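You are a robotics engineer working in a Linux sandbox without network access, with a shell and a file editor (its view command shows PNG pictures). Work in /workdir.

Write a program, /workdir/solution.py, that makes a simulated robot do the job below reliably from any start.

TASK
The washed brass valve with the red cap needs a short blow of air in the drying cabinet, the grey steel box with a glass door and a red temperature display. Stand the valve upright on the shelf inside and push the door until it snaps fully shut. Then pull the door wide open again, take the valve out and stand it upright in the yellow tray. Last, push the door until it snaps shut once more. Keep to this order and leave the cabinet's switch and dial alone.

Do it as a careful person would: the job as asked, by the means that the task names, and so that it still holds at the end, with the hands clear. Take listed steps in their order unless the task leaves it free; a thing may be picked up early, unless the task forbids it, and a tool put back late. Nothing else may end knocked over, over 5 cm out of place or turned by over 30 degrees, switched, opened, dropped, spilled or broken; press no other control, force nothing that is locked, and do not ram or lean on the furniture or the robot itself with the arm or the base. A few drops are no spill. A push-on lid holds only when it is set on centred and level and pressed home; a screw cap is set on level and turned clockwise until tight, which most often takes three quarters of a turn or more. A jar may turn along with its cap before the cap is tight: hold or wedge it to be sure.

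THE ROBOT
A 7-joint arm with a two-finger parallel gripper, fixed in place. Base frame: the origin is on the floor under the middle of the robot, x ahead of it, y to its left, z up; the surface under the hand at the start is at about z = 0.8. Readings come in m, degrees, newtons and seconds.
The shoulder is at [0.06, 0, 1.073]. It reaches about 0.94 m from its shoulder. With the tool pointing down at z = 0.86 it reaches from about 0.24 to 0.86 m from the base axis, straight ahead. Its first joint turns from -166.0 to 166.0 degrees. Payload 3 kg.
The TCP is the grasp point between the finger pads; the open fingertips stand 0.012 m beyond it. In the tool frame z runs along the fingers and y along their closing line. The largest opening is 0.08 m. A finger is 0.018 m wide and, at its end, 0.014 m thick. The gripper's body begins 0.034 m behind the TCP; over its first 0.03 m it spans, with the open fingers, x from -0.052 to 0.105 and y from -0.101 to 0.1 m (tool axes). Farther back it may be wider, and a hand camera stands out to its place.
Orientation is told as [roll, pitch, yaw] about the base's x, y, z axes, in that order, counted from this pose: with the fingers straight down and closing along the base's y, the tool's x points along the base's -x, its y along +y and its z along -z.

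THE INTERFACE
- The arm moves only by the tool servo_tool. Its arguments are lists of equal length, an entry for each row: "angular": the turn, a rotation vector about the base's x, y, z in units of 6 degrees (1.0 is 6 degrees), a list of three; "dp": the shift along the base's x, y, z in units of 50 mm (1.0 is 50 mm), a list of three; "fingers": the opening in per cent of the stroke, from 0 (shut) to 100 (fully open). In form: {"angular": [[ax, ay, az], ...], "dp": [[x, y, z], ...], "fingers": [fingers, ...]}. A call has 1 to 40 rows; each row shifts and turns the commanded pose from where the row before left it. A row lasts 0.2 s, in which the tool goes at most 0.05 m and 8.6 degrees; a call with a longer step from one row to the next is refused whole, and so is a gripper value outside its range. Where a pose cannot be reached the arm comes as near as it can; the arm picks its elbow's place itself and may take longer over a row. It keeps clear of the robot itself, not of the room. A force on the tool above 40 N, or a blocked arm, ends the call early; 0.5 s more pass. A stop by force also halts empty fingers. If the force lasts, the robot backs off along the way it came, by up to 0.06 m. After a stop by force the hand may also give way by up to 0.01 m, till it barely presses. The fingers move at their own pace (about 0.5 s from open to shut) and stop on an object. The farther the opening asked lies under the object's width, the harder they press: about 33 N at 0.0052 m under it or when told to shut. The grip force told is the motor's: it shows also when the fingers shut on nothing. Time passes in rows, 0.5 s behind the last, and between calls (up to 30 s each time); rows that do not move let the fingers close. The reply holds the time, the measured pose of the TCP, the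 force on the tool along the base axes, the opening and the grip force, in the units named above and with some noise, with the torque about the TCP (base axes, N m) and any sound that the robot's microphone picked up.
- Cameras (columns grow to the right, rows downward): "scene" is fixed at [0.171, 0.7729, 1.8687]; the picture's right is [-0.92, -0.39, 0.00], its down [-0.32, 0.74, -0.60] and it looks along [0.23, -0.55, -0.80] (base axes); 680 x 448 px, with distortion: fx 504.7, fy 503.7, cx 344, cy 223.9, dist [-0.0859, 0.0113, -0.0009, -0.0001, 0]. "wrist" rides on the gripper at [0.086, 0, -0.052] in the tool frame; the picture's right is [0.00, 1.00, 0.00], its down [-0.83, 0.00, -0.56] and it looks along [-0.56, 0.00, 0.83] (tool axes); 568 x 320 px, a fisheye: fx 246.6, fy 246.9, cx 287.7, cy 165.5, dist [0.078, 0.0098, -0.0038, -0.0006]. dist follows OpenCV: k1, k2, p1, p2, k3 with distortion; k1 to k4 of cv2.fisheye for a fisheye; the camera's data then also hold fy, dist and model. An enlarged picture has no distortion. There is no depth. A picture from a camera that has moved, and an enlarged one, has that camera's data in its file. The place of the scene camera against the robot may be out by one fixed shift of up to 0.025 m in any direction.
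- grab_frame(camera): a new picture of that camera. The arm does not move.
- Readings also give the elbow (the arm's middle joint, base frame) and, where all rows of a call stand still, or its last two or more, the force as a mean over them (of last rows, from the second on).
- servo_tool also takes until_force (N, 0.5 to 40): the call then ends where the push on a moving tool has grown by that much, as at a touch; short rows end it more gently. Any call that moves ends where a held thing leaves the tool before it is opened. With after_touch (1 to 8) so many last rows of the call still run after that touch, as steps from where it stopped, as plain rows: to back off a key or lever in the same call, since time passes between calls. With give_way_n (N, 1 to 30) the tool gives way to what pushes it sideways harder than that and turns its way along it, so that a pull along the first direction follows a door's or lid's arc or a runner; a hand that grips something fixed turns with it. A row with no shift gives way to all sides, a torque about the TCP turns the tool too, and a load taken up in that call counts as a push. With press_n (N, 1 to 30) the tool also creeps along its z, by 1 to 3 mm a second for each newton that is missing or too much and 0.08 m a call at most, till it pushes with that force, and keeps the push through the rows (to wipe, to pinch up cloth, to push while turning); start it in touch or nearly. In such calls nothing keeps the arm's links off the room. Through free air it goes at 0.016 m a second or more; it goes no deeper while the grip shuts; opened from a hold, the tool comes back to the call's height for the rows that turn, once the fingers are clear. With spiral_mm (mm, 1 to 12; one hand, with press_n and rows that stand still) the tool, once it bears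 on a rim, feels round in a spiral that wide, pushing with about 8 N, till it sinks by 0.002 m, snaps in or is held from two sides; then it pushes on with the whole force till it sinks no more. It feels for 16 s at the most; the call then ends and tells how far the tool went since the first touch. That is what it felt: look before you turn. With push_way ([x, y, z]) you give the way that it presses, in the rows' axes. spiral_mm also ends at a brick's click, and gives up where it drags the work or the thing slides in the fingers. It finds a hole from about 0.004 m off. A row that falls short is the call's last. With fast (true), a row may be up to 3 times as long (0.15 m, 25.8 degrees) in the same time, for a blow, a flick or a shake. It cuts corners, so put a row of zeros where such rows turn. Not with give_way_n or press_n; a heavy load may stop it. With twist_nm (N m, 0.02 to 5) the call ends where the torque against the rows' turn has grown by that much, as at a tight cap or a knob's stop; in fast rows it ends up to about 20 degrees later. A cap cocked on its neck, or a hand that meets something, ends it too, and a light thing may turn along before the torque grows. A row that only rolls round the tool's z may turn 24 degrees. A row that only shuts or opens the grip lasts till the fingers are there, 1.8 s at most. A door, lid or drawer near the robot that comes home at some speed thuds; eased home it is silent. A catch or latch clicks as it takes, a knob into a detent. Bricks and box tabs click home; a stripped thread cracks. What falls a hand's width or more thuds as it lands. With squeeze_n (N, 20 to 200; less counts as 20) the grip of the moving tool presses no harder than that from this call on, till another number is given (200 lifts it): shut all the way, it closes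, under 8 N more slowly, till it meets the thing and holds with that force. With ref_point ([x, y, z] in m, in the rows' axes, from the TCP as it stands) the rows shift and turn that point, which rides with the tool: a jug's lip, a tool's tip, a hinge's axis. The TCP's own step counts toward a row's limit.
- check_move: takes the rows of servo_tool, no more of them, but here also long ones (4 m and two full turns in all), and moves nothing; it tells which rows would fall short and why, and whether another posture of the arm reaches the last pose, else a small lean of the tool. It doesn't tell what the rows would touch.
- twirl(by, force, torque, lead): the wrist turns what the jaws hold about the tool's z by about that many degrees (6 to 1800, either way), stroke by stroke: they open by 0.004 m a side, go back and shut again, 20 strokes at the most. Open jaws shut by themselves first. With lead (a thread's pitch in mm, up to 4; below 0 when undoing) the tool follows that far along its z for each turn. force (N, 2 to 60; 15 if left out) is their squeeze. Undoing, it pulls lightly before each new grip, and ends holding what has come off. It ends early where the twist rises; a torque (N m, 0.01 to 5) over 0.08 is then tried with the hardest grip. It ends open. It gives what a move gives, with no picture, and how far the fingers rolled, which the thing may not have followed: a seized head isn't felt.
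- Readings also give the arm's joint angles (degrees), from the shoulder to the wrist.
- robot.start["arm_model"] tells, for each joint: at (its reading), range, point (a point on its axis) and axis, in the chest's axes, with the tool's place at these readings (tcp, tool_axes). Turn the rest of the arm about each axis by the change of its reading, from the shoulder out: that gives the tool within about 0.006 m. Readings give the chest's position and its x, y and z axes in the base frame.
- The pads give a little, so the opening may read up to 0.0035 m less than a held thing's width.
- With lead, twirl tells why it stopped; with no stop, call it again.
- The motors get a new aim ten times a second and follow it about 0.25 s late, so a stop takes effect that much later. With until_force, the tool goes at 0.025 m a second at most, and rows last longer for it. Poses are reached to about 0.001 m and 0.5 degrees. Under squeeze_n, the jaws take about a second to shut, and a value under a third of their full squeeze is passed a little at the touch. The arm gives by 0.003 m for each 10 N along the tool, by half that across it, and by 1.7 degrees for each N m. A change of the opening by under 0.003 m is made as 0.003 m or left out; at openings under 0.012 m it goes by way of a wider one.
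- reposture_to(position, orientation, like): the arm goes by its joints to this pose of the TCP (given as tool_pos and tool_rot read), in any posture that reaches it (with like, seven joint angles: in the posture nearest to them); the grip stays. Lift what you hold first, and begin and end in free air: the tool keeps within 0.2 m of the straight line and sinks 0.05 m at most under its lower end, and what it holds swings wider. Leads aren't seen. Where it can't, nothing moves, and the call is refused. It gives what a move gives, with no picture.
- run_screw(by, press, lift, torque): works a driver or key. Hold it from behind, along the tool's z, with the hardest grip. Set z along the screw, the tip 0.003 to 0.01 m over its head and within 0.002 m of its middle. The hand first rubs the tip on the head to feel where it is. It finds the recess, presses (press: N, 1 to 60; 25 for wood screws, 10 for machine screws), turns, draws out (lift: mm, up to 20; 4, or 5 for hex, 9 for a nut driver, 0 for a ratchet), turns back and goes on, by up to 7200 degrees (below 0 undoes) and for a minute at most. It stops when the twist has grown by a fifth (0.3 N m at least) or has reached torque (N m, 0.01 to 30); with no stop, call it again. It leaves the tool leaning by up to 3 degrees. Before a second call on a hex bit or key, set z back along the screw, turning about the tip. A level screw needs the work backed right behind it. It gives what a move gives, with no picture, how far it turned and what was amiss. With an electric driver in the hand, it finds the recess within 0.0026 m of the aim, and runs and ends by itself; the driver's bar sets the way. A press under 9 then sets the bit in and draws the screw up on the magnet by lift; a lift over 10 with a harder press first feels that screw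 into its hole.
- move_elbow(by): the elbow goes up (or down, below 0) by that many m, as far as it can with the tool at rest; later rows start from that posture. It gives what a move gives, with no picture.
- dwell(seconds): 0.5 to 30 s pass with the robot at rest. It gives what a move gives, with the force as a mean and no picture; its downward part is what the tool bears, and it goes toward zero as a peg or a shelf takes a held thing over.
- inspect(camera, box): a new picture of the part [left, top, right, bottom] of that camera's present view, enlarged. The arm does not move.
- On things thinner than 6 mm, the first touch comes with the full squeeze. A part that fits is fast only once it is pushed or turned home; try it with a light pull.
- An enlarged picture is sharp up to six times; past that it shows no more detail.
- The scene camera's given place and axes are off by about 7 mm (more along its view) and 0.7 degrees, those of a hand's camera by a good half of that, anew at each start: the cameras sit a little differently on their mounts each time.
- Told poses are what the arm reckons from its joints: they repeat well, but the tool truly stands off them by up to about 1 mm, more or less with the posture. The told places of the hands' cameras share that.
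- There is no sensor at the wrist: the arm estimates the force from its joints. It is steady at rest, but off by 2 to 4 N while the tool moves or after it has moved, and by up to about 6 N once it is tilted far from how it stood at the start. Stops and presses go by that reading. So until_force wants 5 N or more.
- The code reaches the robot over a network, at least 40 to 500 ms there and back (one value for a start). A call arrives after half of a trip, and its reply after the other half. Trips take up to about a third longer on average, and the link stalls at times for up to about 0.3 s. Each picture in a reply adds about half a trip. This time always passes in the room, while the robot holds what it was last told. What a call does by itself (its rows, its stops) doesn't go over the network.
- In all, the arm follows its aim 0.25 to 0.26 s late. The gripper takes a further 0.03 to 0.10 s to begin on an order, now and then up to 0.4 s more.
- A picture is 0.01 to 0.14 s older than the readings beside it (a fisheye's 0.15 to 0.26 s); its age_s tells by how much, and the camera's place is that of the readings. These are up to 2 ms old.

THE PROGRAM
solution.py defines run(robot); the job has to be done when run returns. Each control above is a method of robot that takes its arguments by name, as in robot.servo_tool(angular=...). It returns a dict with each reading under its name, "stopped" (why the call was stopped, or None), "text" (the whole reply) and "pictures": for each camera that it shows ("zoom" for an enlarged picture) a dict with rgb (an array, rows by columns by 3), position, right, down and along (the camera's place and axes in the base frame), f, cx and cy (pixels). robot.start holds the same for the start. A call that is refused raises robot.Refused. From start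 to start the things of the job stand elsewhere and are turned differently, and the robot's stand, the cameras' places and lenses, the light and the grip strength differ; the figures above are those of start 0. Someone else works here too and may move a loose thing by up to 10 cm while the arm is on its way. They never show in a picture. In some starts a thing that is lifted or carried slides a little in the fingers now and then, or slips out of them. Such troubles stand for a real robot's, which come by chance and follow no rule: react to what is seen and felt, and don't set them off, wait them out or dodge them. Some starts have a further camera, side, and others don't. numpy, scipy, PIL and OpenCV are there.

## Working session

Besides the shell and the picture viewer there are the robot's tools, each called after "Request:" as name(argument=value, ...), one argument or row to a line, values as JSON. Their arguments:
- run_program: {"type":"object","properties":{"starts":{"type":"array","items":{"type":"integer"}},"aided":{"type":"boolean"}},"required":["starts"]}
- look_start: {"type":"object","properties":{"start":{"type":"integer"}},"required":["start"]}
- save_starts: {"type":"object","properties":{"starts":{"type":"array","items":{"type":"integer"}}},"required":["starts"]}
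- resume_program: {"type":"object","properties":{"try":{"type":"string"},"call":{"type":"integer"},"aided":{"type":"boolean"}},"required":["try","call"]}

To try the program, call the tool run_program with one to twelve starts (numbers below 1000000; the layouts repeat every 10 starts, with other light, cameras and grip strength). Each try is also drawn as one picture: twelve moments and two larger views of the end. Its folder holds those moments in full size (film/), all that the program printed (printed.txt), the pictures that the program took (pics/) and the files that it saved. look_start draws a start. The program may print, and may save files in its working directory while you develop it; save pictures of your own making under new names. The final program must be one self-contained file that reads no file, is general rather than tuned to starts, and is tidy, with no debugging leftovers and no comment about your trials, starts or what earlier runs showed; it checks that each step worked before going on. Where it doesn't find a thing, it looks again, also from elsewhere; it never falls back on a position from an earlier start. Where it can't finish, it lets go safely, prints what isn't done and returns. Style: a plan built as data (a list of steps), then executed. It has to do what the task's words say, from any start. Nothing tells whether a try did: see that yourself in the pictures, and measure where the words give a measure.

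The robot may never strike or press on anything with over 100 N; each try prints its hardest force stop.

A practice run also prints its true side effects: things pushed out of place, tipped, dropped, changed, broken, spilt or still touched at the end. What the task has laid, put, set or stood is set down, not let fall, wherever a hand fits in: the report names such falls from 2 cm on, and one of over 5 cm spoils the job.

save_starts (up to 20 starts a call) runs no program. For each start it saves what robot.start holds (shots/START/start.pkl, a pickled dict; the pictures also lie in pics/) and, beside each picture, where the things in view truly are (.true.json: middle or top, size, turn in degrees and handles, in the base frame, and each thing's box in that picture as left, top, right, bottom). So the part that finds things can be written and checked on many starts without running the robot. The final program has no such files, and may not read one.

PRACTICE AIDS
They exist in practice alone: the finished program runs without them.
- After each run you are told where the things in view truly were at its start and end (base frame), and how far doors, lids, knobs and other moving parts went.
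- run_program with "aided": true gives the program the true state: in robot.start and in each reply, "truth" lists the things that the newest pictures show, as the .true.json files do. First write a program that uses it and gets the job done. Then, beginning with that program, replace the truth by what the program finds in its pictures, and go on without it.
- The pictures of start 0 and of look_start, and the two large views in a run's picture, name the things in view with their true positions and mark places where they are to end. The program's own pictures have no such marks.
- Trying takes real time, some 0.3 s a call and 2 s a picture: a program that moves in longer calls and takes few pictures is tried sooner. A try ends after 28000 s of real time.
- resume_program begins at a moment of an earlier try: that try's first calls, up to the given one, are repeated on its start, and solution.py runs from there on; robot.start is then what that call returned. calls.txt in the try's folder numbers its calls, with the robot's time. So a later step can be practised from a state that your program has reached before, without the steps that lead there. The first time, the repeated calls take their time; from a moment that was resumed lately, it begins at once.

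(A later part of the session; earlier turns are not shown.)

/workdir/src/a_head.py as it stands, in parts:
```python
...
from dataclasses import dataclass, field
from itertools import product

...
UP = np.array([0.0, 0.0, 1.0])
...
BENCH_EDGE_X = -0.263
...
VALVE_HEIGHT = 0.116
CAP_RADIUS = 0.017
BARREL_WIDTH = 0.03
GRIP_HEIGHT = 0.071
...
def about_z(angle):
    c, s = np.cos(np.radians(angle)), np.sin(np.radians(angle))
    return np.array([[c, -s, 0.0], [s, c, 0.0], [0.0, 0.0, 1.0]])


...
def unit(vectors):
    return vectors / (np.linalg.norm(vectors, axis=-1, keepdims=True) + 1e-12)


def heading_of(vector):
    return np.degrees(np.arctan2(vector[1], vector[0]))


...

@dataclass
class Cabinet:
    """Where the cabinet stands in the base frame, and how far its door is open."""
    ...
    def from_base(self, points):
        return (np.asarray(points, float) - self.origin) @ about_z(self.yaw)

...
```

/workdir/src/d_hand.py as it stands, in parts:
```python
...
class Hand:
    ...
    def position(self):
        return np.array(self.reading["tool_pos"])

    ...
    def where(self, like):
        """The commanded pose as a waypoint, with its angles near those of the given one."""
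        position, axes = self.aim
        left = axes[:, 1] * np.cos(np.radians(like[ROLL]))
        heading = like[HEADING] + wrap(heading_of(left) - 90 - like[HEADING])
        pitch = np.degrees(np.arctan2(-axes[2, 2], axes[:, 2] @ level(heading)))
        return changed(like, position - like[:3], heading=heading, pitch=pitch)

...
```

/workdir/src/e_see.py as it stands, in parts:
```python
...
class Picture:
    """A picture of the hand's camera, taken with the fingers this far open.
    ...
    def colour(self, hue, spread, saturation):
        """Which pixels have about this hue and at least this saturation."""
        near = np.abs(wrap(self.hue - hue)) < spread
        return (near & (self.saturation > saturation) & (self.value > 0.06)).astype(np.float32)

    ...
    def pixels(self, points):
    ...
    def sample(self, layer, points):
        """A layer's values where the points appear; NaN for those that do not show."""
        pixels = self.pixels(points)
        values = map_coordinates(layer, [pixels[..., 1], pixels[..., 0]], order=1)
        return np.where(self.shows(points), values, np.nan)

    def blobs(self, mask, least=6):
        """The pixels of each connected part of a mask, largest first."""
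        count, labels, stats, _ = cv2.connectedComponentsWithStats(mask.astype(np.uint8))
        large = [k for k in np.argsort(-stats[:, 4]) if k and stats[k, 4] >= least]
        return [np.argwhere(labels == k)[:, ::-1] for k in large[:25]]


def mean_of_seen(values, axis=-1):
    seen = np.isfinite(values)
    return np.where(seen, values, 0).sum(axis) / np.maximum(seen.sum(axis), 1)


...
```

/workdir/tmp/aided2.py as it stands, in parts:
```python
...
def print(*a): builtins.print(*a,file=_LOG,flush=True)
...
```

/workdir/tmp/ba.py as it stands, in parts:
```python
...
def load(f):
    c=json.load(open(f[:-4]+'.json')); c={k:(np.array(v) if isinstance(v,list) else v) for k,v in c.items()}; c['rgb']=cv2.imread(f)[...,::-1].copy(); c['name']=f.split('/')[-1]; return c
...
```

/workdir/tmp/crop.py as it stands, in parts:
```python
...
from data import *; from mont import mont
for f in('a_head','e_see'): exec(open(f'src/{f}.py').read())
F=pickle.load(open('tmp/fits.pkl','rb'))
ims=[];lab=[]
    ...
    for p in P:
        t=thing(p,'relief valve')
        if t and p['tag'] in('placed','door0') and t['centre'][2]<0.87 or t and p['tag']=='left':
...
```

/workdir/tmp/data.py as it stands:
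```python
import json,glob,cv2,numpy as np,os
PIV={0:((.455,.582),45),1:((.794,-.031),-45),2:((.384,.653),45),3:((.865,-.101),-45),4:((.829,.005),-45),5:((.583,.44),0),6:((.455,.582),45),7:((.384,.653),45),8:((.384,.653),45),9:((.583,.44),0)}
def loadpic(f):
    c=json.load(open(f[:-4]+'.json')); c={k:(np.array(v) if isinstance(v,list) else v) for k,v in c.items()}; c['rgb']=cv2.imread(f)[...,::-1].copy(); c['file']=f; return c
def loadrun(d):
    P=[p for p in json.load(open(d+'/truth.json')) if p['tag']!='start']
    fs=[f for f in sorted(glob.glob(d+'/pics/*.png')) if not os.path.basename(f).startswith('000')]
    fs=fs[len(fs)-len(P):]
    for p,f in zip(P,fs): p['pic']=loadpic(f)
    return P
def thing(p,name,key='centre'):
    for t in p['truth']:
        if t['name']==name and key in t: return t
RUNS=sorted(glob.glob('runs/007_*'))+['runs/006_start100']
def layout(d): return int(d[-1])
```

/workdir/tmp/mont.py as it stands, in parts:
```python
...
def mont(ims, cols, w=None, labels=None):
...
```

View /workdir/tmp/m.png

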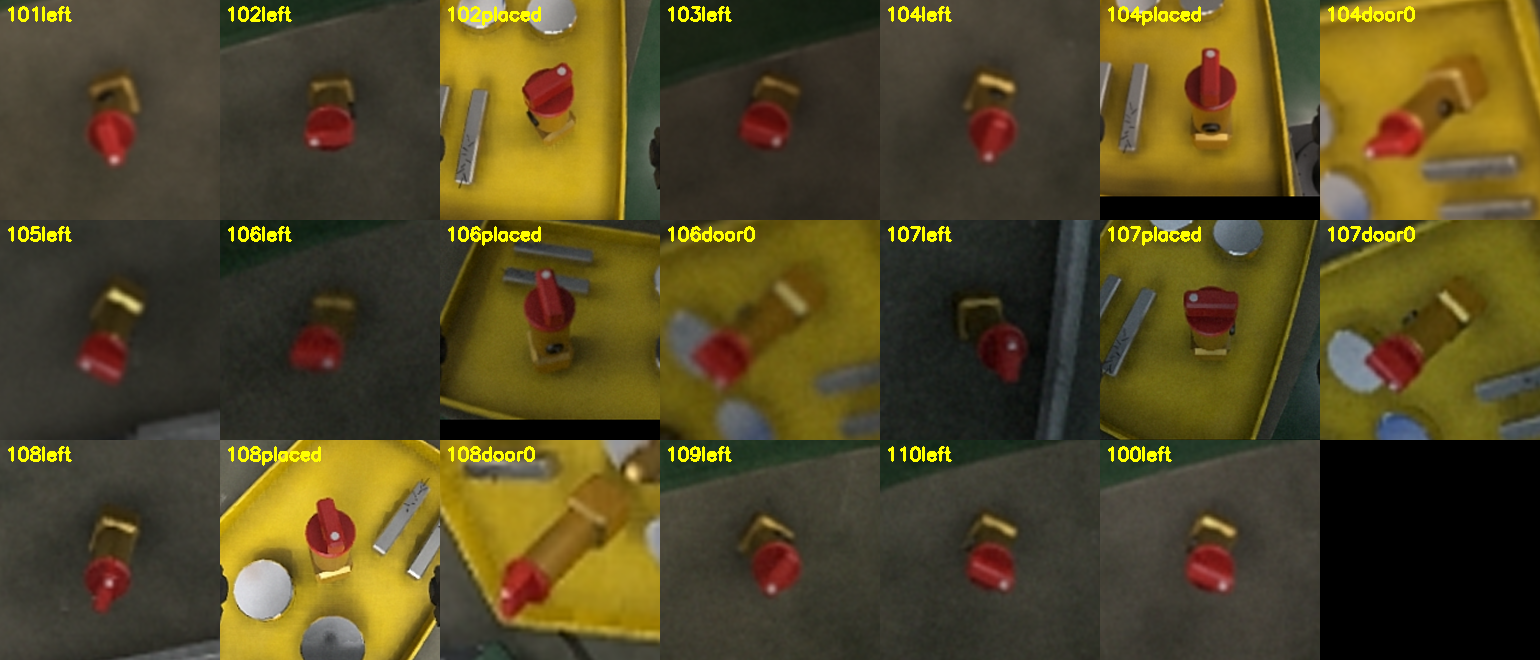

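```bash
cd /workdir && cat > src/f_valve.py <<'E'
# ---------------------------------------------------------------- seeing the valve

def ring(count):
    angles = np.linspace(0, 2 * np.pi, count, endpoint=False)
    return np.c_[np.cos(angles), np.sin(angles)]


# The corners of the red cap, from its middle: a disc with a bar on it.
CAP_CORNERS = np.array(
    [(x, y, z) for x, y in CAP_RADIUS * ring(20) for z in (0.0905, 0.0935)]
    + list(product((-0.0165, 0.0165), (-0.0045, 0.0045), (0.1155,)))) - CAP_HEIGHT * UP


class RedPatch:
    """A red patch in a picture, held as the cone of rays that encloses it."""

    def __init__(self, picture, pixels):
        self.picture = picture
        rays = picture.rays(pixels)
        self.way = unit(rays.mean(0))
        normals = ring(24) @ frame_along(self.way, picture.axes[:, 0])[:, :2].T
        spans = rays @ normals.T / (rays @ self.way)[:, None]
        bounds = spans.max(0) + 0.3 / picture.focal[0]
        self.across = 2 * bounds.mean()
        outermost = pixels[spans.argmax(0)]
        whole = (outermost > 0).all(1) & (outermost < picture.size - 1).all(1)
        self.normals, self.bounds = normals[whole], bounds[whole]

    def may_be_cap(self, place):
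        """Whether a cap at this place would show about here and about this large."""
        sight = place - self.picture.position
        aside = np.linalg.norm(np.cross(sight, self.way))
        return aside < 0.012 and 0.024 < self.across * (sight @ self.way) < 0.046

    def misses(self, corners):
        """How far the corners' outline lies outside the patch, in units of what is usual."""
        sight = corners - self.picture.position
        depth = sight @ self.way
        spans = (sight @ self.normals.T / depth[:, None]).max(0)
        return (spans - self.bounds) / (0.0004 / depth.mean() + 0.5 / self.picture.focal[0])


def red_patches(picture):
    patches = [RedPatch(picture, blob) for blob in picture.blobs(picture.colour(0, 18, 0.55), 30)]
    return [patch for patch in patches if len(patch.bounds) >= 12]


def fit_cap(patches, valve, play, across=UP[::-1]):
    """The valve near the given one whose cap fits the patches best, and the misfit.

    The play is how freely it may shift along x, y, z and lean about x, y of its own frame.
    """
    frame = frame_along(valve.axis, across)

    def corners(state):
        lean = frame @ Rotation.from_rotvec([*state[3:5], 0]).as_matrix()
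        turned = CAP_CORNERS @ (lean @ about_z(np.degrees(state[5]))).T
        return valve.at(CAP_HEIGHT) + frame @ state[:3] + turned, lean[:, 2]

    def residuals(state):
        points, _ = corners(state)
        return np.concatenate([patch.misses(points) for patch in patches] + [state[:5] / play])

    fit = min((least_squares(residuals, [0, 0, 0, 0, 0, spin], x_scale=[0.02] * 3 + [1] * 3,
                             loss="soft_l1", max_nfev=25) for spin in (0.0, 1.0, 2.1)),
              key=lambda fit: fit.cost)
    axis = corners(fit.x)[1]
    foot = valve.at(CAP_HEIGHT) + frame @ fit.x[:3] - CAP_HEIGHT * axis
    return Valve(foot, axis), np.sqrt(np.mean(fit.fun[:-5] ** 2))


def brass_layer(picture):
    """How much each pixel looks like brass, which is a little more orange than the tray."""
    yellow = picture.hue[picture.colour(50, 15, 0.7) > 0]
    tray_hue = np.median(yellow) if len(yellow) > 1500 else 55.0
    likeness = np.interp(picture.hue - tray_hue, [-30, -22, -5, -1, 8, 14], [0, 1, 1, 0.3, 0.3, 0])
    likeness *= np.interp(picture.saturation, [0.35, 0.55], [0, 1])
    return np.where(picture.colour(0, 22, 0.5) > 0, np.nan, likeness)


def brass_scores(pictures, cap, axes):
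    """For each way that the valve may point from this cap: how well a brass body shows there."""
    scores = []
    for picture in pictures:
        middles = cap - np.linspace(0.02, 0.095, 12)[:, None] * axes[:, None]
        sides = unit(np.cross(axes, cap - picture.position))
        offsets = np.array([-0.022, -0.011, 0.0, 0.011, 0.022])
        points = middles[:, :, None] + offsets[:, None] * sides[:, None, None]
        values = picture.sample(brass_layer(picture), points)
        inside, beside = mean_of_seen(values[..., 1:4]), mean_of_seen(values[..., ::4])
        scores.append(np.where(np.isfinite(values[..., 2]), inside - beside, 0.15).mean(1))
    return np.mean(scores, 0)


def standing_valve(picture, foot, within):
    """The valve where it stands upright, on a level with this place and near it, or None."""
    best, found = 1.3, None
    for patch in red_patches(picture):
        if patch.way[2] < -0.05:
            cap = picture.position + patch.way * (foot[2] + CAP_HEIGHT - picture.position[2]) / patch.way[2]
            if np.linalg.norm((cap - foot)[:2]) < within + 0.01 and patch.may_be_cap(cap):
                valve, misfit = fit_cap([patch], Valve(cap - CAP_HEIGHT * UP),
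                                        [1, 1, 1e-4, 1e-3, 1e-3])
                if misfit < best and np.linalg.norm(valve.foot - foot) < within:
                    best, found = misfit, Valve(np.r_[valve.foot[:2], foot[2]])
    return found


def crossing(a, b):
    """The point nearest to the middle rays of two patches."""
    planes = [np.eye(3) - np.outer(patch.way, patch.way) for patch in (a, b)]
    return np.linalg.solve(sum(planes), planes[0] @ a.picture.position + planes[1] @ b.picture.position)


def any_valve(pictures, cabinet):
    """The valve, however it stands or lies, from pictures out of several places; or None."""
    patches = [patch for picture in pictures for patch in red_patches(picture)]
    caps = []
    for a, b in combinations(patches, 2):
        if a.picture is not b.picture and a.way @ b.way < 0.985:
            cap = crossing(a, b)
            x, y, z = cabinet.from_base(cap)
            on_bench = BENCH_EDGE_X - 0.05 < x < 0.3 and -1.3 < y < 0.4 and 0 < z < 0.22
            new = all(np.linalg.norm(cap - other) > 0.02 for other in caps)
            if on_bench and new and a.may_be_cap(cap) and b.may_be_cap(cap):
                caps.append(cap)
    ways = unit(np.random.default_rng(2).normal(size=(2000, 3)))
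    best, found = 0.15, None
    for cap in caps:
        own = [patch for patch in patches if patch.may_be_cap(cap)]
        views = [patch.picture for patch in own]
        axes = ways[cap[2] - CAP_HEIGHT * ways[:, 2] > cabinet.origin[2] - 0.012]
        axis = axes[np.argmax(brass_scores(views, cap, axes))]
        for _ in range(2):
            valve, misfit = fit_cap(own, Valve(cap - CAP_HEIGHT * axis, axis), [1, 1, 1, 0.03, 0.03])
            cap, axes = valve.at(CAP_HEIGHT), unit(valve.axis + 0.15 * ways[:300] * np.linspace(0, 1, 300)[:, None])
            scores = brass_scores(views, cap, axes)
            axis = unit(axes[scores > scores.max() - 0.03].mean(0))
        DEBUG.append((cabinet.from_base(cap).round(3), len(own), round(scores.max(), 2), round(misfit, 2)))
        if scores.max() > best and misfit < 2.5:
            best, found = scores.max(), Valve(cap - CAP_HEIGHT * axis, axis)
    return found
E
python - <<'E'
import re
s=open('/workdir/src/a_head.py').read()
s=s.replace("from itertools import product","from itertools import combinations, product")
s=s.replace("CAP_RADIUS = 0.017\n","CAP_HEIGHT, CAP_RADIUS = 0.1, 0.017\n")
s=s.replace('''@dataclass
class Cabinet:''','''def frame_along(z, across):
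    """Axes, as columns, with this z and with x as near as can be to the other vector."""
    y = unit(np.cross(z, across))
    return np.array([np.cross(y, z), y, z]).T


@dataclass
class Valve:
    """Where the valve is: the middle of its foot and the way from there to its cap."""
    foot: np.ndarray
    axis: np.ndarray = field(default_factory=UP.copy)

    def at(self, height):
        return self.foot + height * self.axis

    @property
    def lean(self):
        return np.degrees(np.arccos(min(self.axis[2], 1.0)))


@dataclass
class Cabinet:''')
open('/workdir/src/a_head.py','w').write(s)
E
cat > tmp/v2.py <<'E'
import sys,time,pickle; sys.path.insert(0,'tmp')
from data import *
DEBUG=[]
for f in('a_head','e_see','f_valve'): exec(open(f'src/{f}.py').read())
np.set_printoptions(precision=1,suppress=True,linewidth=170)
F=pickle.load(open('tmp/fits.pkl','rb'))
for d in RUNS:
    P=loadrun(d); c=Cabinet(*F[d][:2],100); m=F[d][2]
    G=[Picture(p['pic'],p['width'],m) for p in P]
    tr=[thing(p,'relief valve') for p in P[:7] if thing(p,'relief valve')][0]; foot=np.array(tr['centre'])-0.045*UP
    t=time.time(); DEBUG.clear(); v=any_valve([G[k] for k in(0,1,3,5)],c); print(d[-3:],'any',v and ((v.foot-foot)*1000,round(v.lean,1)),'%.1f s'%(time.time()-t),[(list(a[0]*1000//1),)+a[1:] for a in DEBUG].__repr__().replace('np.float64',''))
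    out=[]
    for p,g in zip(P,G):
        tr=thing(p,'relief valve')
        if tr and p['tag'] in('left','view','ready','placed','tray') and tr['tilt']<3:
            foot=np.array(tr['centre'])-0.045*UP
            v=standing_valve(g,foot,0.1); 
            if v:
                e=(v.foot-foot)@about_z(heading_of(foot-g.position))*1000; mis=[fit_cap([q],v,[1,1,1e-4,1e-3,1e-3])[1] for q in red_patches(g) if q.may_be_cap(v.at(CAP_HEIGHT))]
                out.append('%s %s m%.2f b%.2f'%(p['tag'],e[:2],mis[0],brass_scores([g],v.at(CAP_HEIGHT),UP[None])[0]))
            else: out.append(p['tag']+' NONE')
    print('     ',' | '.join(out))
E
python tmp/v2.py
```

```text
101 any (array([30.3, 11.3,  4.2]), np.float64(18.1)) 0.6 s [([(-180.0), (-232.0), (101.0)], 4, (0.3), (1.49)), ([(133.0), (-750.0), (45.0)], 3, (0.15), (2.8))]
      left [0.9 1.2] m0.78 b0.45 | view [ 1.8 -2.9] m1.02 b0.38 | ready NONE
102 any (array([ 0.2, -2.3, -4.7]), np.float64(2.1)) 0.5 s [([(-206.0), (-207.0), (97.0)], 3, (0.67), (1.28)), ([(137.0), (-754.0), (40.0)], 3, (0.15), (2.75))]
      left [-0.   0.1] m0.70 b0.42 | view [-0.3  0.6] m1.25 b0.26 | ready NONE | placed NONE | tray NONE | view NONE | ready NONE | placed NONE
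103 any (array([-4.9, -2.2, -5.5]), np.float64(3.1)) 0.6 s [([(-235.0), (-252.0), (96.0)], 4, (0.62), (1.72)), ([(136.0), (-758.0), (41.0)], 3, (0.13), (2.22))]
      left [-0.9  0.3] m0.79 b0.38 | view [-0.5 -2.1] m1.01 b0.55 | ready NONE
104 any (array([ 1. , -0.2, -2.1]), np.float64(0.9)) 0.5 s [([(-168.0), (-192.0), (98.0)], 4, (0.68), (1.25)), ([(133.0), (-752.0), (45.0)], 2, (0.15), (2.83))]
      left [-0.9  1. ] m0.96 b0.40 | view [0.2 0.1] m0.95 b0.59 | ready [ 0.8 -0.3] m0.78 b0.83 | placed [ 0.9 -0.4] m0.59 b0.92 | tray NONE | view [ 0.5 -0.7] m0.79 b0.93 | ready [ 0.5 -0.9] m0.73 b0.83 | placed NONE
105 any (array([-4.6, -2.4, -2.4]), np.float64(2.8)) 0.3 s [([(-118.0), (-329.0), (99.0)], 4, (0.68), (1.25))]
      left [-4.1 -0.4] m1.04 b0.57 | view NONE | ready NONE | placed NONE | tray NONE | view NONE | ready NONE
106 any None 0.5 s [([(-211.0), (-296.0), (97.0)], 4, (0.08), (1.54)), ([(125.0), (-752.0), (53.0)], 2, (0.15), (2.68))]
      left [-0.1 -2.5] m0.55 b0.51 | view [-1.  -0.2] m1.29 b0.51 | ready [ 0.5 -0.3] m1.12 b0.40 | placed [-0.4 -1.4] m1.12 b0.96 | tray NONE | view [ 0.2 -1.3] m0.68 b0.95 | ready [ 0.8 -0.9] m0.95 b0.75 | placed NONE
107 any (array([-0.3,  2.5, -4.7]), np.float64(1.8)) 0.3 s [([(-170.0), (-53.0), (96.0)], 4, (0.5), (1.31))]
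      left [-1.7 -0.8] m0.49 b0.50 | view [0.6 0. ] m0.95 b0.26 | ready NONE | placed [ 0.1 -1.5] m1.19 b0.38 | tray NONE | view [ 3.1 -0.5] m1.18 b0.73 | ready NONE | placed NONE
108 any (array([ 1.9, 23.3, -0.3]), np.float64(12.9)) 0.3 s [([(-123.0), (-270.0), (100.0)], 4, (0.48), (1.09))]
      left [1.8 1.2] m0.90 b0.68 | view NONE | ready NONE | placed NONE | tray NONE | view NONE | ready NONE | placed NONE
109 any (array([ 3.8, -7.3, -2.9]), np.float64(4.4)) 0.5 s [([(-214.0), (-136.0), (99.0)], 4, (0.41), (1.3)), ([(136.0), (-756.0), (41.0)], 3, (0.11), (2.77))]
      left [ 0.4 -0.5] m0.99 b0.36 | view [1.2 0.5] m0.87 b0.40 | ready NONE | placed [0.  0.5] m0.76 b0.80 | tray NONE | view [0.6 0.2] m0.31 b0.72 | ready NONE
110 any (array([-11.2,  37. ,   7.3]), np.float64(24.1)) 0.3 s [([(-211.0), (-205.0), (100.0)], 4, (0.18), (1.76))]
      left [-0.8 -0.1] m1.15 b0.40 | view [-1.6 -0.4] m1.21 b0.55 | ready [-1.4 -0.8] m1.16 b0.28 | placed [-1.6 -0.4] m0.84 b0.96 | tray NONE | view [-2.8 -0.7] m0.31 b0.86 | ready [-2.9 -0.4] m1.22 b0.51
100 any (array([-0.5, 10.8, -2.4]), np.float64(6.8)) 0.3 s [([(-210.0), (-203.0), (97.0)], 4, (0.55), (1.34))]
      left [-0.9 -0.2] m1.13 b0.39 | view [ 0.5 -0.4] m1.03 b0.52 | ready NONE | placed [-2.5  0.2] m0.98 b0.95 | tray NONE
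```

```bash
cd /workdir && cat > tmp/crop2.py <<'E'
import sys,pickle; sys.path.insert(0,'tmp')
from data import *; from mont import mont
for f in('a_head','e_see','f_valve'): exec(open(f'src/{f}.py').read())
F=pickle.load(open('tmp/fits.pkl','rb'))
ims=[];lab=[]
for d in RUNS:
    P=loadrun(d)
    for tag in('ready','held'):
        p=[p for p in P if p['tag']==tag][0]; t=thing(p,'relief valve')
        g=Picture(p['pic'],p['width'],F[d][2]); c=np.array(t['centre'])+0.055*UP; u,v=g.pixels(c); r=0.03/np.linalg.norm(c-g.position)*250
        M=np.array([[130/r,0,130-130/r*u],[0,130/r,130-130/r*v]])
        im=cv2.warpAffine(p['pic']['rgb'][...,::-1],M,(260,260),flags=cv2.INTER_CUBIC)
        mk=cv2.warpAffine(g.colour(0,18,.55),M,(260,260))>0.5
        cs,_=cv2.findContours(mk.astype(np.uint8),cv2.RETR_EXTERNAL,cv2.CHAIN_APPROX_NONE); cv2.drawContours(im,cs,-1,(0,255,0),1)
        ims.append(im); lab.append(d[-3:]+p['tag'])
cv2.imwrite('tmp/m.png',mont(ims,6,labels=lab))
E
python tmp/crop2.py
```

```text
(no output)
```

View /workdir/tmp/m.png

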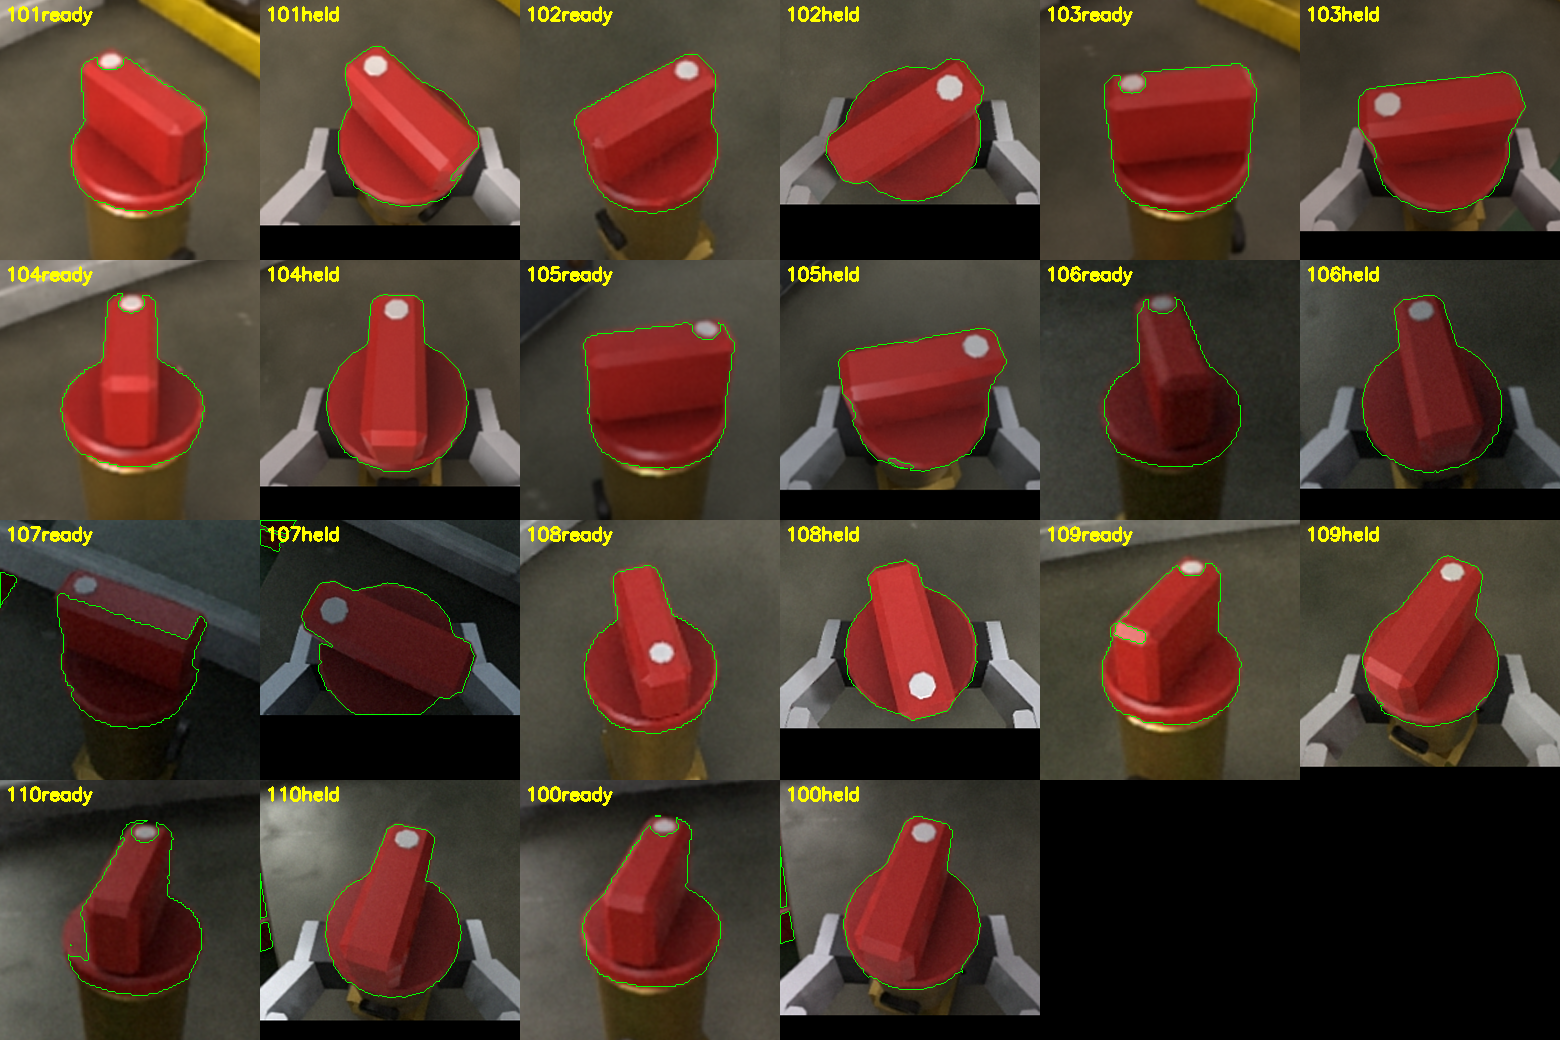

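```bash
cd /workdir && python - <<'E'
s=open('src/f_valve.py').read()
a=s.index('def red_patches'); b=s.index('def fit_cap')
s=s[:a]+'''def red_patches(picture):
    patches = []
    for blob in picture.blobs(picture.colour(0, 20, 0.33) * (picture.redness > 0.03), 30):
        redness = picture.redness[blob[:, 1], blob[:, 0]]
        if np.percentile(picture.saturation[blob[:, 1], blob[:, 0]], 80) > 0.55:
            patches.append(RedPatch(picture, blob[redness > 0.4 * np.percentile(redness, 65)]))
    return [patch for patch in patches if len(patch.bounds) >= 12]


'''+s[b:]
open('src/f_valve.py','w').write(s)
E
cat > tmp/v3.py <<'E'
import sys,time,pickle; sys.path.insert(0,'tmp')
from data import *
DEBUG=[]
for f in('a_head','e_see','f_valve'): exec(open(f'src/{f}.py').read())
np.set_printoptions(precision=2,suppress=True,linewidth=170)
F=pickle.load(open('tmp/fits.pkl','rb'))
D=[]
for n,d in enumerate(RUNS):
    P=loadrun(d); m=F[d][2]
    for p in P:
        tr=thing(p,'relief valve')
        if tr and p['tag'] in('view','ready','placed','held','left','top','right') and tr['tilt']<1:
            g=Picture(p['pic'],p['width'],m); foot=np.array(tr['centre'])-0.045*UP
            q=[q for q in red_patches(g) if q.may_be_cap(foot+0.1*UP)]
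            if q: D.append((n,p['tag'],q[0],foot,tr['yaw']))
            else: print('none',d,p['tag'])
def model(g):
    r,z0,z1,L,W,top,ch=g
    return np.array([(x,y,z) for x,y in r*ring(20) for z in(z0,z1)]+list(product((-L,L),(-W+ch,W-ch),(top-ch,)))+list(product((-L+ch,L-ch),(-W,W),(top-ch,)))+list(product((-L+ch,L-ch),(-W+ch,W-ch),(top,))))
def res(x,split=False):
    C=model(x[:7]); out=[]
    for n,tag,q,foot,yaw in D:
        sh=x[8+3*n:11+3*n]
        out.append(q.misses(C@about_z(yaw+np.degrees(x[7])).T+foot-q.picture.axes@sh))
    return out if split else np.r_[np.concatenate(out),x[8:]/0.001]
for sp in(0,1.57):
    f=least_squares(res,np.r_[.017,.09,.094,.017,.0055,.116,.0015,sp,np.zeros(33)],x_scale=[.01]*7+[1]+[.01]*33,loss='soft_l1',max_nfev=20); print(f.cost,f.x[:8]*1000)
    if sp==0 or f.cost<best.cost: best=f
print(best.x[8:].reshape(-1,3)*1000)
print([(d[0],d[1],round(float(np.sqrt(np.mean(r**2))),2)) for d,r in zip(D,res(best.x,True))])
E
python tmp/v3.py
```

```text
941.4129900798117 [ 16.98  90.9   95.27   5.5   16.13 115.93   1.92  -0.12]
941.4129900797902 [  16.98   90.9    95.27   16.13    5.5   115.93    1.92 1570.68]
[[-2.62 -0.49 -3.63]
 [ 0.08  0.01 -2.12]
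 [-2.22 -0.53 -0.55]
 [-0.75  0.54  0.55]
 [-1.79 -0.23 -0.34]
 [-0.34  0.31  0.15]
 [-0.24  1.15 -0.93]
 [ 0.12 -0.6  -5.12]
 [ 0.09  0.58 -1.2 ]
 [-0.65 -1.37  0.63]
 [ 0.05  0.29 -1.01]]
[(0, 'top', 3.06), (0, 'right', 1.12), (0, 'left', 0.57), (0, 'view', 1.43), (0, 'ready', 0.67), (0, 'held', 1.7), (1, 'top', 0.99), (1, 'right', 0.78), (1, 'left', 0.59), (1, 'view', 0.35), (1, 'ready', 0.45), (1, 'held', 0.64), (1, 'placed', 0.67), (1, 'view', 0.66), (1, 'ready', 0.57), (1, 'held', 2.18), (1, 'placed', 1.27), (2, 'top', 1.77), (2, 'right', 1.26), (2, 'left', 1.31), (2, 'view', 0.71), (2, 'ready', 0.53), (2, 'held', 0.66), (3, 'top', 1.91), (3, 'right', 0.86), (3, 'left', 0.69), (3, 'view', 1.15), (3, 'ready', 0.65), (3, 'held', 0.85), (3, 'placed', 0.49), (3, 'view', 0.5), (3, 'ready', 0.37), (3, 'held', 0.5), (3, 'placed', 1.32), (4, 'top', 2.16), (4, 'right', 1.61), (4, 'left', 1.08), (4, 'view', 0.7), (4, 'ready', 0.51), (4, 'held', 1.03), (4, 'placed', 0.35), (4, 'view', 0.68), (4, 'ready', 1.82), (4, 'held', 1.37), (5, 'top', 1.67), (5, 'right', 1.11), (5, 'left', 1.3), (5, 'view', 0.84), (5, 'ready', 0.69), (5, 'held', 0.47), (5, 'placed', 1.02), (5, 'view', 0.73), (5, 'ready', 0.69), (5, 'held', 1.48), (5, 'placed', 1.44), (6, 'top', 1.08), (6, 'right', 0.74), (6, 'left', 0.9), (6, 'view', 0.91), (6, 'ready', 0.71), (6, 'held', 2.06), (6, 'placed', 1.22), (6, 'view', 1.05), (6, 'ready', 0.82), (6, 'held', 1.7), (6, 'placed', 1.3), (7, 'top', 1.61), (7, 'right', 1.37), (7, 'left', 0.8), (7, 'view', 0.49), (7, 'ready', 0.3), (7, 'held', 0.37), (7, 'placed', 0.81), (7, 'view', 0.28), (7, 'ready', 1.55), (7, 'held', 1.09), (7, 'placed', 1.22), (8, 'top', 0.69), (8, 'right', 0.63), (8, 'left', 0.83), (8, 'view', 0.85), (8, 'ready', 0.54), (8, 'held', 0.48), (8, 'placed',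 0.44), (8, 'view', 0.3), (8, 'ready', 0.81), (8, 'held', 0.65), (9, 'top', 1.68), (9, 'right', 1.12), (9, 'left', 0.83), (9, 'view', 0.74), (9, 'ready', 0.4), (9, 'held', 0.68), (9, 'placed', 0.51), (9, 'view', 1.02), (9, 'ready', 1.09), (9, 'held', 2.24), (10, 'top', 0.71), (10, 'right', 0.57), (10, 'left', 0.53), (10, 'view', 0.81), (10, 'ready', 0.52), (10, 'held', 0.37), (10, 'placed', 1.04)]
```

```bash
cd /workdir && python - <<'E'
s=open('src/f_valve.py').read()
s=s.replace("for z in (0.0905, 0.0935)]","for z in (0.091, 0.095)]").replace("(-0.0165, 0.0165), (-0.0045, 0.0045), (0.1155,)","(-0.0155, 0.0155), (-0.0045, 0.0045), (0.115,)")
open('src/f_valve.py','w').write(s)
E
cat > tmp/crop3.py <<'E'
import sys,pickle; sys.path.insert(0,'tmp')
from data import *; from mont import mont
for f in('a_head','e_see','f_valve'): exec(open(f'src/{f}.py').read())
F=pickle.load(open('tmp/fits.pkl','rb'))
ims=[];lab=[]
for d in [RUNS[k] for k in (0,5,6,7,9)]:
    P=loadrun(d)
    for tag in('survey','top','right','left'):
        p=[p for p in P if p['tag']==tag][0]; t=[thing(p,'relief valve') for p in P[:7] if thing(p,'relief valve')][0]
        g=Picture(p['pic'],p['width'],F[d][2]); c=np.array(t['centre'])+0.01*UP; u,v=g.pixels(c); r=0.08/np.linalg.norm(c-g.position)*250
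        M=np.array([[95/r,0,95-95/r*u],[0,95/r,95-95/r*v]])
        im=cv2.warpAffine(p['pic']['rgb'][...,::-1],M,(190,190),flags=cv2.INTER_CUBIC); im=np.clip(im*(200/np.percentile(im,99.5)),0,255).astype(np.uint8)
        b=brass_layer(g); bb=np.dstack([np.nan_to_num(b)]*2+[np.nan_to_num(b,nan=1)])*255
        ims+=[im,cv2.warpAffine(bb.astype(np.uint8),M,(190,190))]; y=g.hue[g.colour(50,15,.7)>0]; lab+=[d[-3:]+p['tag'],'%d %.0f'%(len(y),np.median(y) if len(y) else 0)]
cv2.imwrite('tmp/m.png',mont(ims,8,labels=lab))
E
python tmp/crop3.py
```

```text
(no output)
```

View /workdir/tmp/m.png

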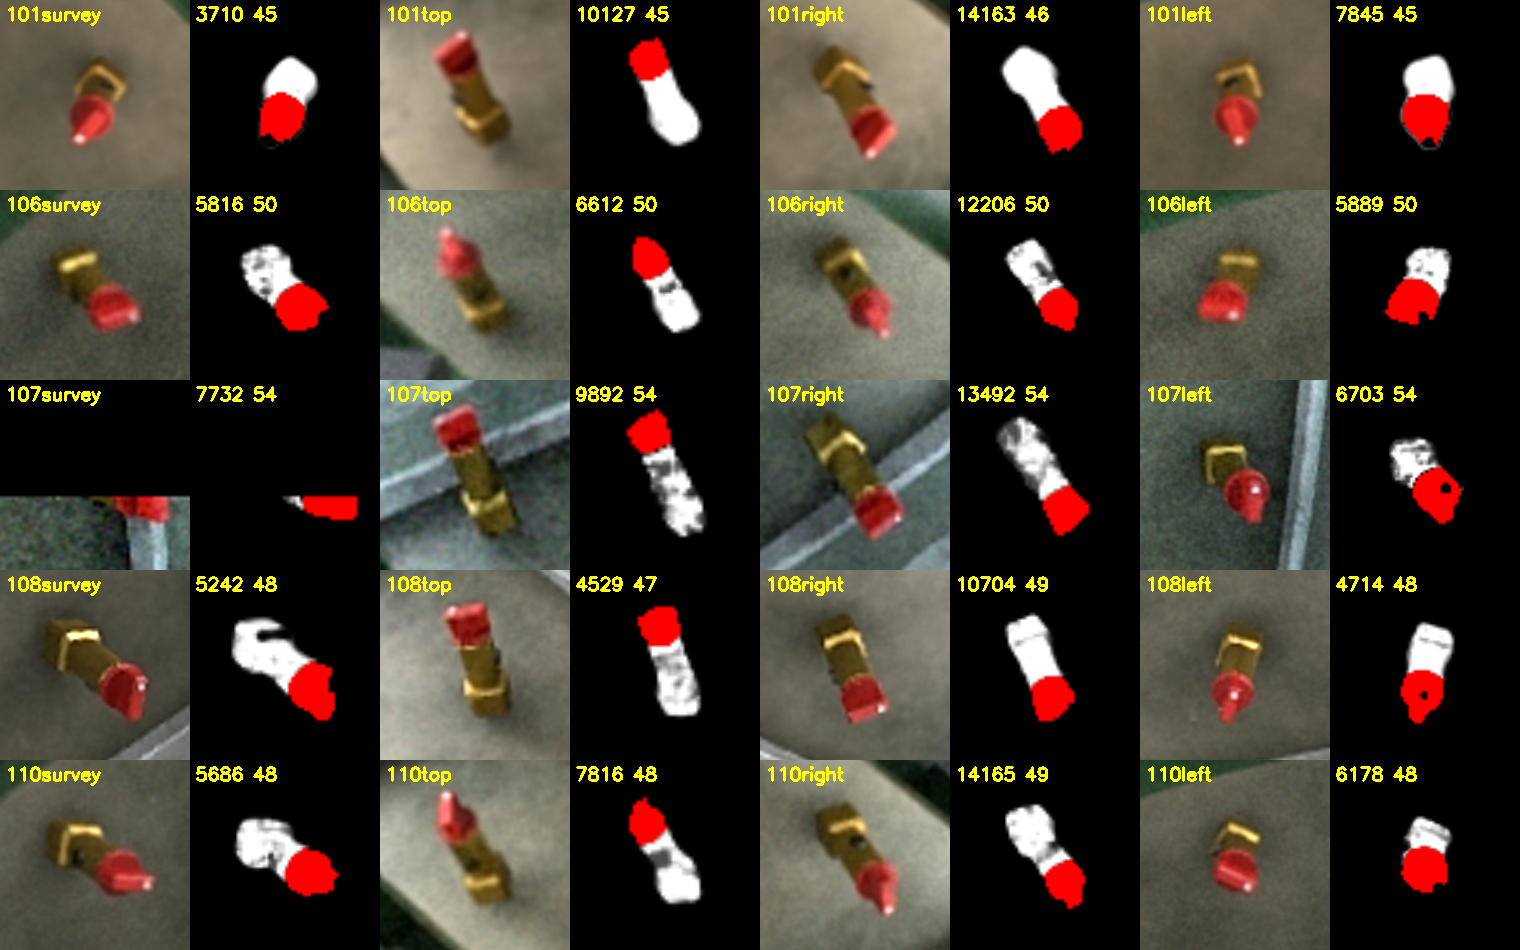

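```bash
cd /workdir && python - <<'E'
s=open('src/f_valve.py').read()
a=s.index('    ways = unit(np.random'); 
s=s[:a]+'''    ways = unit(np.random.default_rng(2).normal(size=(2000, 3)))
    nudges = ways[:300] * np.linspace(0, 0.2, 300)[:, None]
    best, found = 0.22, None
    for cap in caps:
        own = [patch for patch in patches if patch.may_be_cap(cap)]
        views = [patch.picture for patch in own]
        axes = ways[cap[2] - CAP_HEIGHT * ways[:, 2] > cabinet.origin[2] - 0.012]
        axis = axes[np.argmax(brass_scores(views, cap, axes))]
        for _ in range(2):
            valve, misfit = fit_cap(own, Valve(cap - CAP_HEIGHT * axis, axis), ONLY_SHIFT)
            cap, axes = valve.at(CAP_HEIGHT), unit(axis + nudges)
            scores = brass_scores(views, cap, axes)
            axis = unit(axes[scores > scores.max() - 0.03].mean(0))
        DEBUG.append((cabinet.from_base(cap).round(3), len(own), round(scores.max(), 2), round(misfit, 2)))
        if scores.max() > best and misfit < 2.5:
            best, found = scores.max(), Valve(cap - CAP_HEIGHT * axis, axis)
    return found
'''
s=s.replace("inside - beside, 0.15)","inside - beside, 0.1)")
s=s.replace("[1, 1, 1e-4, 1e-3, 1e-3])","ON_THE_LEVEL)").replace("best, found = 1.3, None","best, found = 1.6, None")
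s=s.replace('''

class RedPatch''','''
# How freely a fit may shift the valve along x, y, z and lean it about x, y of its own frame.
ONLY_SHIFT = (1.0, 1.0, 1.0, 1e-4, 1e-4)
ON_THE_LEVEL = (1.0, 1.0, 0.001, 1e-4, 1e-4)


class RedPatch''',1)
open('src/f_valve.py','w').write(s)
E
sed -i 's/\[1,1,1e-4,1e-3,1e-3\]/ON_THE_LEVEL/; s/,.placed.,.tray.)/,"placed")/' tmp/v2.py; python tmp/v2.py; tail -3 runs/007_start1{01,03,05,09,10}/calls.txt | cut -c1-200
```

```text
101 any (array([-1.8,  2.2,  2.4]), np.float64(2.3)) 0.6 s [([(-180.0), (-230.0), (104.0)], 4, (0.62), (0.85)), ([(121.0), (-745.0), (59.0)], 4, (0.09), (2.11))]
      left [1.2 2.2] m0.45 b0.45 | view [ 2.2 -2.6] m0.39 b0.35 | ready [ 1.9 -2.2] m0.36 b0.53
102 any (array([ 1.4, -0.9,  0.5]), np.float64(0.9)) 0.6 s [([(-208.0), (-207.0), (102.0)], 4, (0.64), (0.64)), ([(125.0), (-749.0), (53.0)], 4, (0.09), (2.24))]
      left [0.2 0.3] m0.46 b0.38 | view [0.2 0.1] m0.28 b0.26 | ready [0.6 0.1] m0.30 b0.56 | placed [1.8 0.4] m0.60 b0.83 | view [1.9 0.5] m0.53 b0.84 | ready [ 1.9 -0.2] m0.35 b0.56 | placed [ 3.7 -0.2] m0.61 b0.16
103 any (array([-6.8, -4.1, -0.3]), np.float64(4.9)) 0.6 s [([(-237.0), (-251.0), (101.0)], 4, (0.55), (0.97)), ([(121.0), (-746.0), (57.0)], 4, (0.09), (2.26))]
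      left [-0.6  0.6] m0.67 b0.28 | view [-0.3 -2.1] m0.39 b0.53 | ready [-0.7 -2.4] m0.44 b0.70
104 any (array([-6.5, -0.9,  2.8]), np.float64(3.3)) 0.6 s [([(-169.0), (-192.0), (103.0)], 4, (0.68), (0.87)), ([(124.0), (-747.0), (55.0)], 4, (0.09), (2.18))]
      left [-0.8  0.4] m0.64 b0.38 | view [0.  0.1] m0.49 b0.57 | ready [-0.  -0.3] m0.29 b0.83 | placed [-2.1 -0.5] m0.30 b0.94 | view [-1.3 -0.7] m0.26 b0.93 | ready [ 0.2 -0.9] m0.39 b0.83 | placed [ 4.1 -1. ] m0.47 b0.36
105 any (array([-8.2, -7.7,  0.5]), np.float64(6.8)) 0.9 s [([(-118.0), (-329.0), (102.0)], 4, (0.65), (1.01)), ([(124.0), (-749.0), (54.0)], 4, (0.09), (2.6)), ([(131.0), (-753.0), (47.0)], 4, (0.09), (2.63))]
      left [-2.8  0.8] m0.56 b0.57 | view [ 0.3 -1.6] m0.46 b0.62 | ready [ 0.2 -1.9] m0.44 b0.82 | placed [ 0.2 -1.7] m0.36 b0.92 | view [ 0.  -2.3] m0.36 b0.92 | ready [-1.1 -1.3] m0.47 b0.61
106 any (array([ 1. , -4.6,  2. ]), np.float64(1.2)) 0.8 s [([(-212.0), (-295.0), (102.0)], 4, (0.61), (0.99)), ([(123.0), (-748.0), (57.0)], 4, (0.08), (2.09)), ([(133.0), (-755.0), (46.0)], 3, (0.08), (1.87))]
      left [ 0.6 -2. ] m0.51 b0.47 | view [-0.2  0.5] m0.37 b0.45 | ready [0.3 0. ] m0.26 b0.40 | placed [-0.2 -1. ] m0.33 b0.96 | view [-0.2 -1.1] m0.27 b0.95 | ready [ 1.  -0.8] m0.39 b0.75 | placed [2.4 0.6] m0.54 b0.37
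107 any (array([ 1.3, -0.4, -0.6]), np.float64(0.5)) 0.5 s [([(-171.0), (-54.0), (101.0)], 4, (0.48), (0.76)), ([(125.0), (-748.0), (54.0)], 3, (0.1), (2.8))]
      left [-1.3 -1.1] m0.48 b0.48 | view [1.1 0.7] m0.40 b0.24 | ready [1.2 0.3] m0.35 b0.48 | placed [ 1.3 -1.1] m0.34 b0.42 | view [ 3.2 -0.6] m0.38 b0.73 | ready [ 1.6 -0.9] m0.47 b0.46 | placed [ 3.7 -0.5] m0.56 b0.24
108 any (array([ 3.4,  2.3, -1.9]), np.float64(0.3)) 0.6 s [([(-122.0), (-269.0), (101.0)], 4, (0.7), (0.93)), ([(138.0), (-752.0), (43.0)], 4, (0.09), (2.21))]
      left [2.5 0.9] m0.47 b0.66 | view [ 0.6 -0.1] m0.44 b0.32 | ready [1.4 0. ] m0.34 b0.55 | placed [-1.2  0.8] m0.35 b0.91 | view [-0.4  0.2] m0.35 b0.90 | ready [0.8 1.3] m0.32 b0.59 | placed [ 4.4 -0.1] m0.55 b0.19
109 any (array([-1.4, -7.7, -0.1]), np.float64(4.9)) 0.5 s [([(-214.0), (-135.0), (101.0)], 4, (0.45), (0.76)), ([(127.0), (-750.0), (51.0)], 3, (0.08), (2.0))]
      left [0.8 0.4] m0.59 b0.27 | view [1.2 0.1] m0.38 b0.39 | ready [1.4 0.1] m0.36 b0.50 | placed [-0.4  0.3] m0.34 b0.79 | view [-0.7  0.1] m0.88 b0.71 | ready [ 0.7 -0.4] m0.25 b0.52
110 any (array([-0.5, -5.6,  1.8]), np.float64(2.6)) 0.9 s [([(-211.0), (-203.0), (103.0)], 4, (0.59), (0.65)), ([(122.0), (-746.0), (57.0)], 4, (0.08), (2.01)), ([(130.0), (-750.0), (49.0)], 4, (0.08), (1.91))]
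      left [-0.2  0.2] m0.31 b0.30 | view [-1.2 -0.3] m0.32 b0.53 | ready [-1.3 -0.4] m0.27 b0.28 | placed [-1.9 -0.5] m0.31 b0.96 | view [-3.9 -0.6] m0.25 b0.86 | ready [-2.7 -0.7] m0.30 b0.43
100 any (array([-0.4,  1.6, -0.5]), np.float64(1.1)) 0.6 s [([(-210.0), (-202.0), (100.0)], 4, (0.62), (0.7)), ([(127.0), (-751.0), (51.0)], 4, (0.08), (2.1))]
      left [0.3 0.1] m0.48 b0.32 | view [ 0.8 -0.2] m0.35 b0.51 | ready [0.5 0. ] m0.43 b0.75 | placed [-2.6  0.4] m0.25 b0.95tail: option used in invalid context -- 3
```

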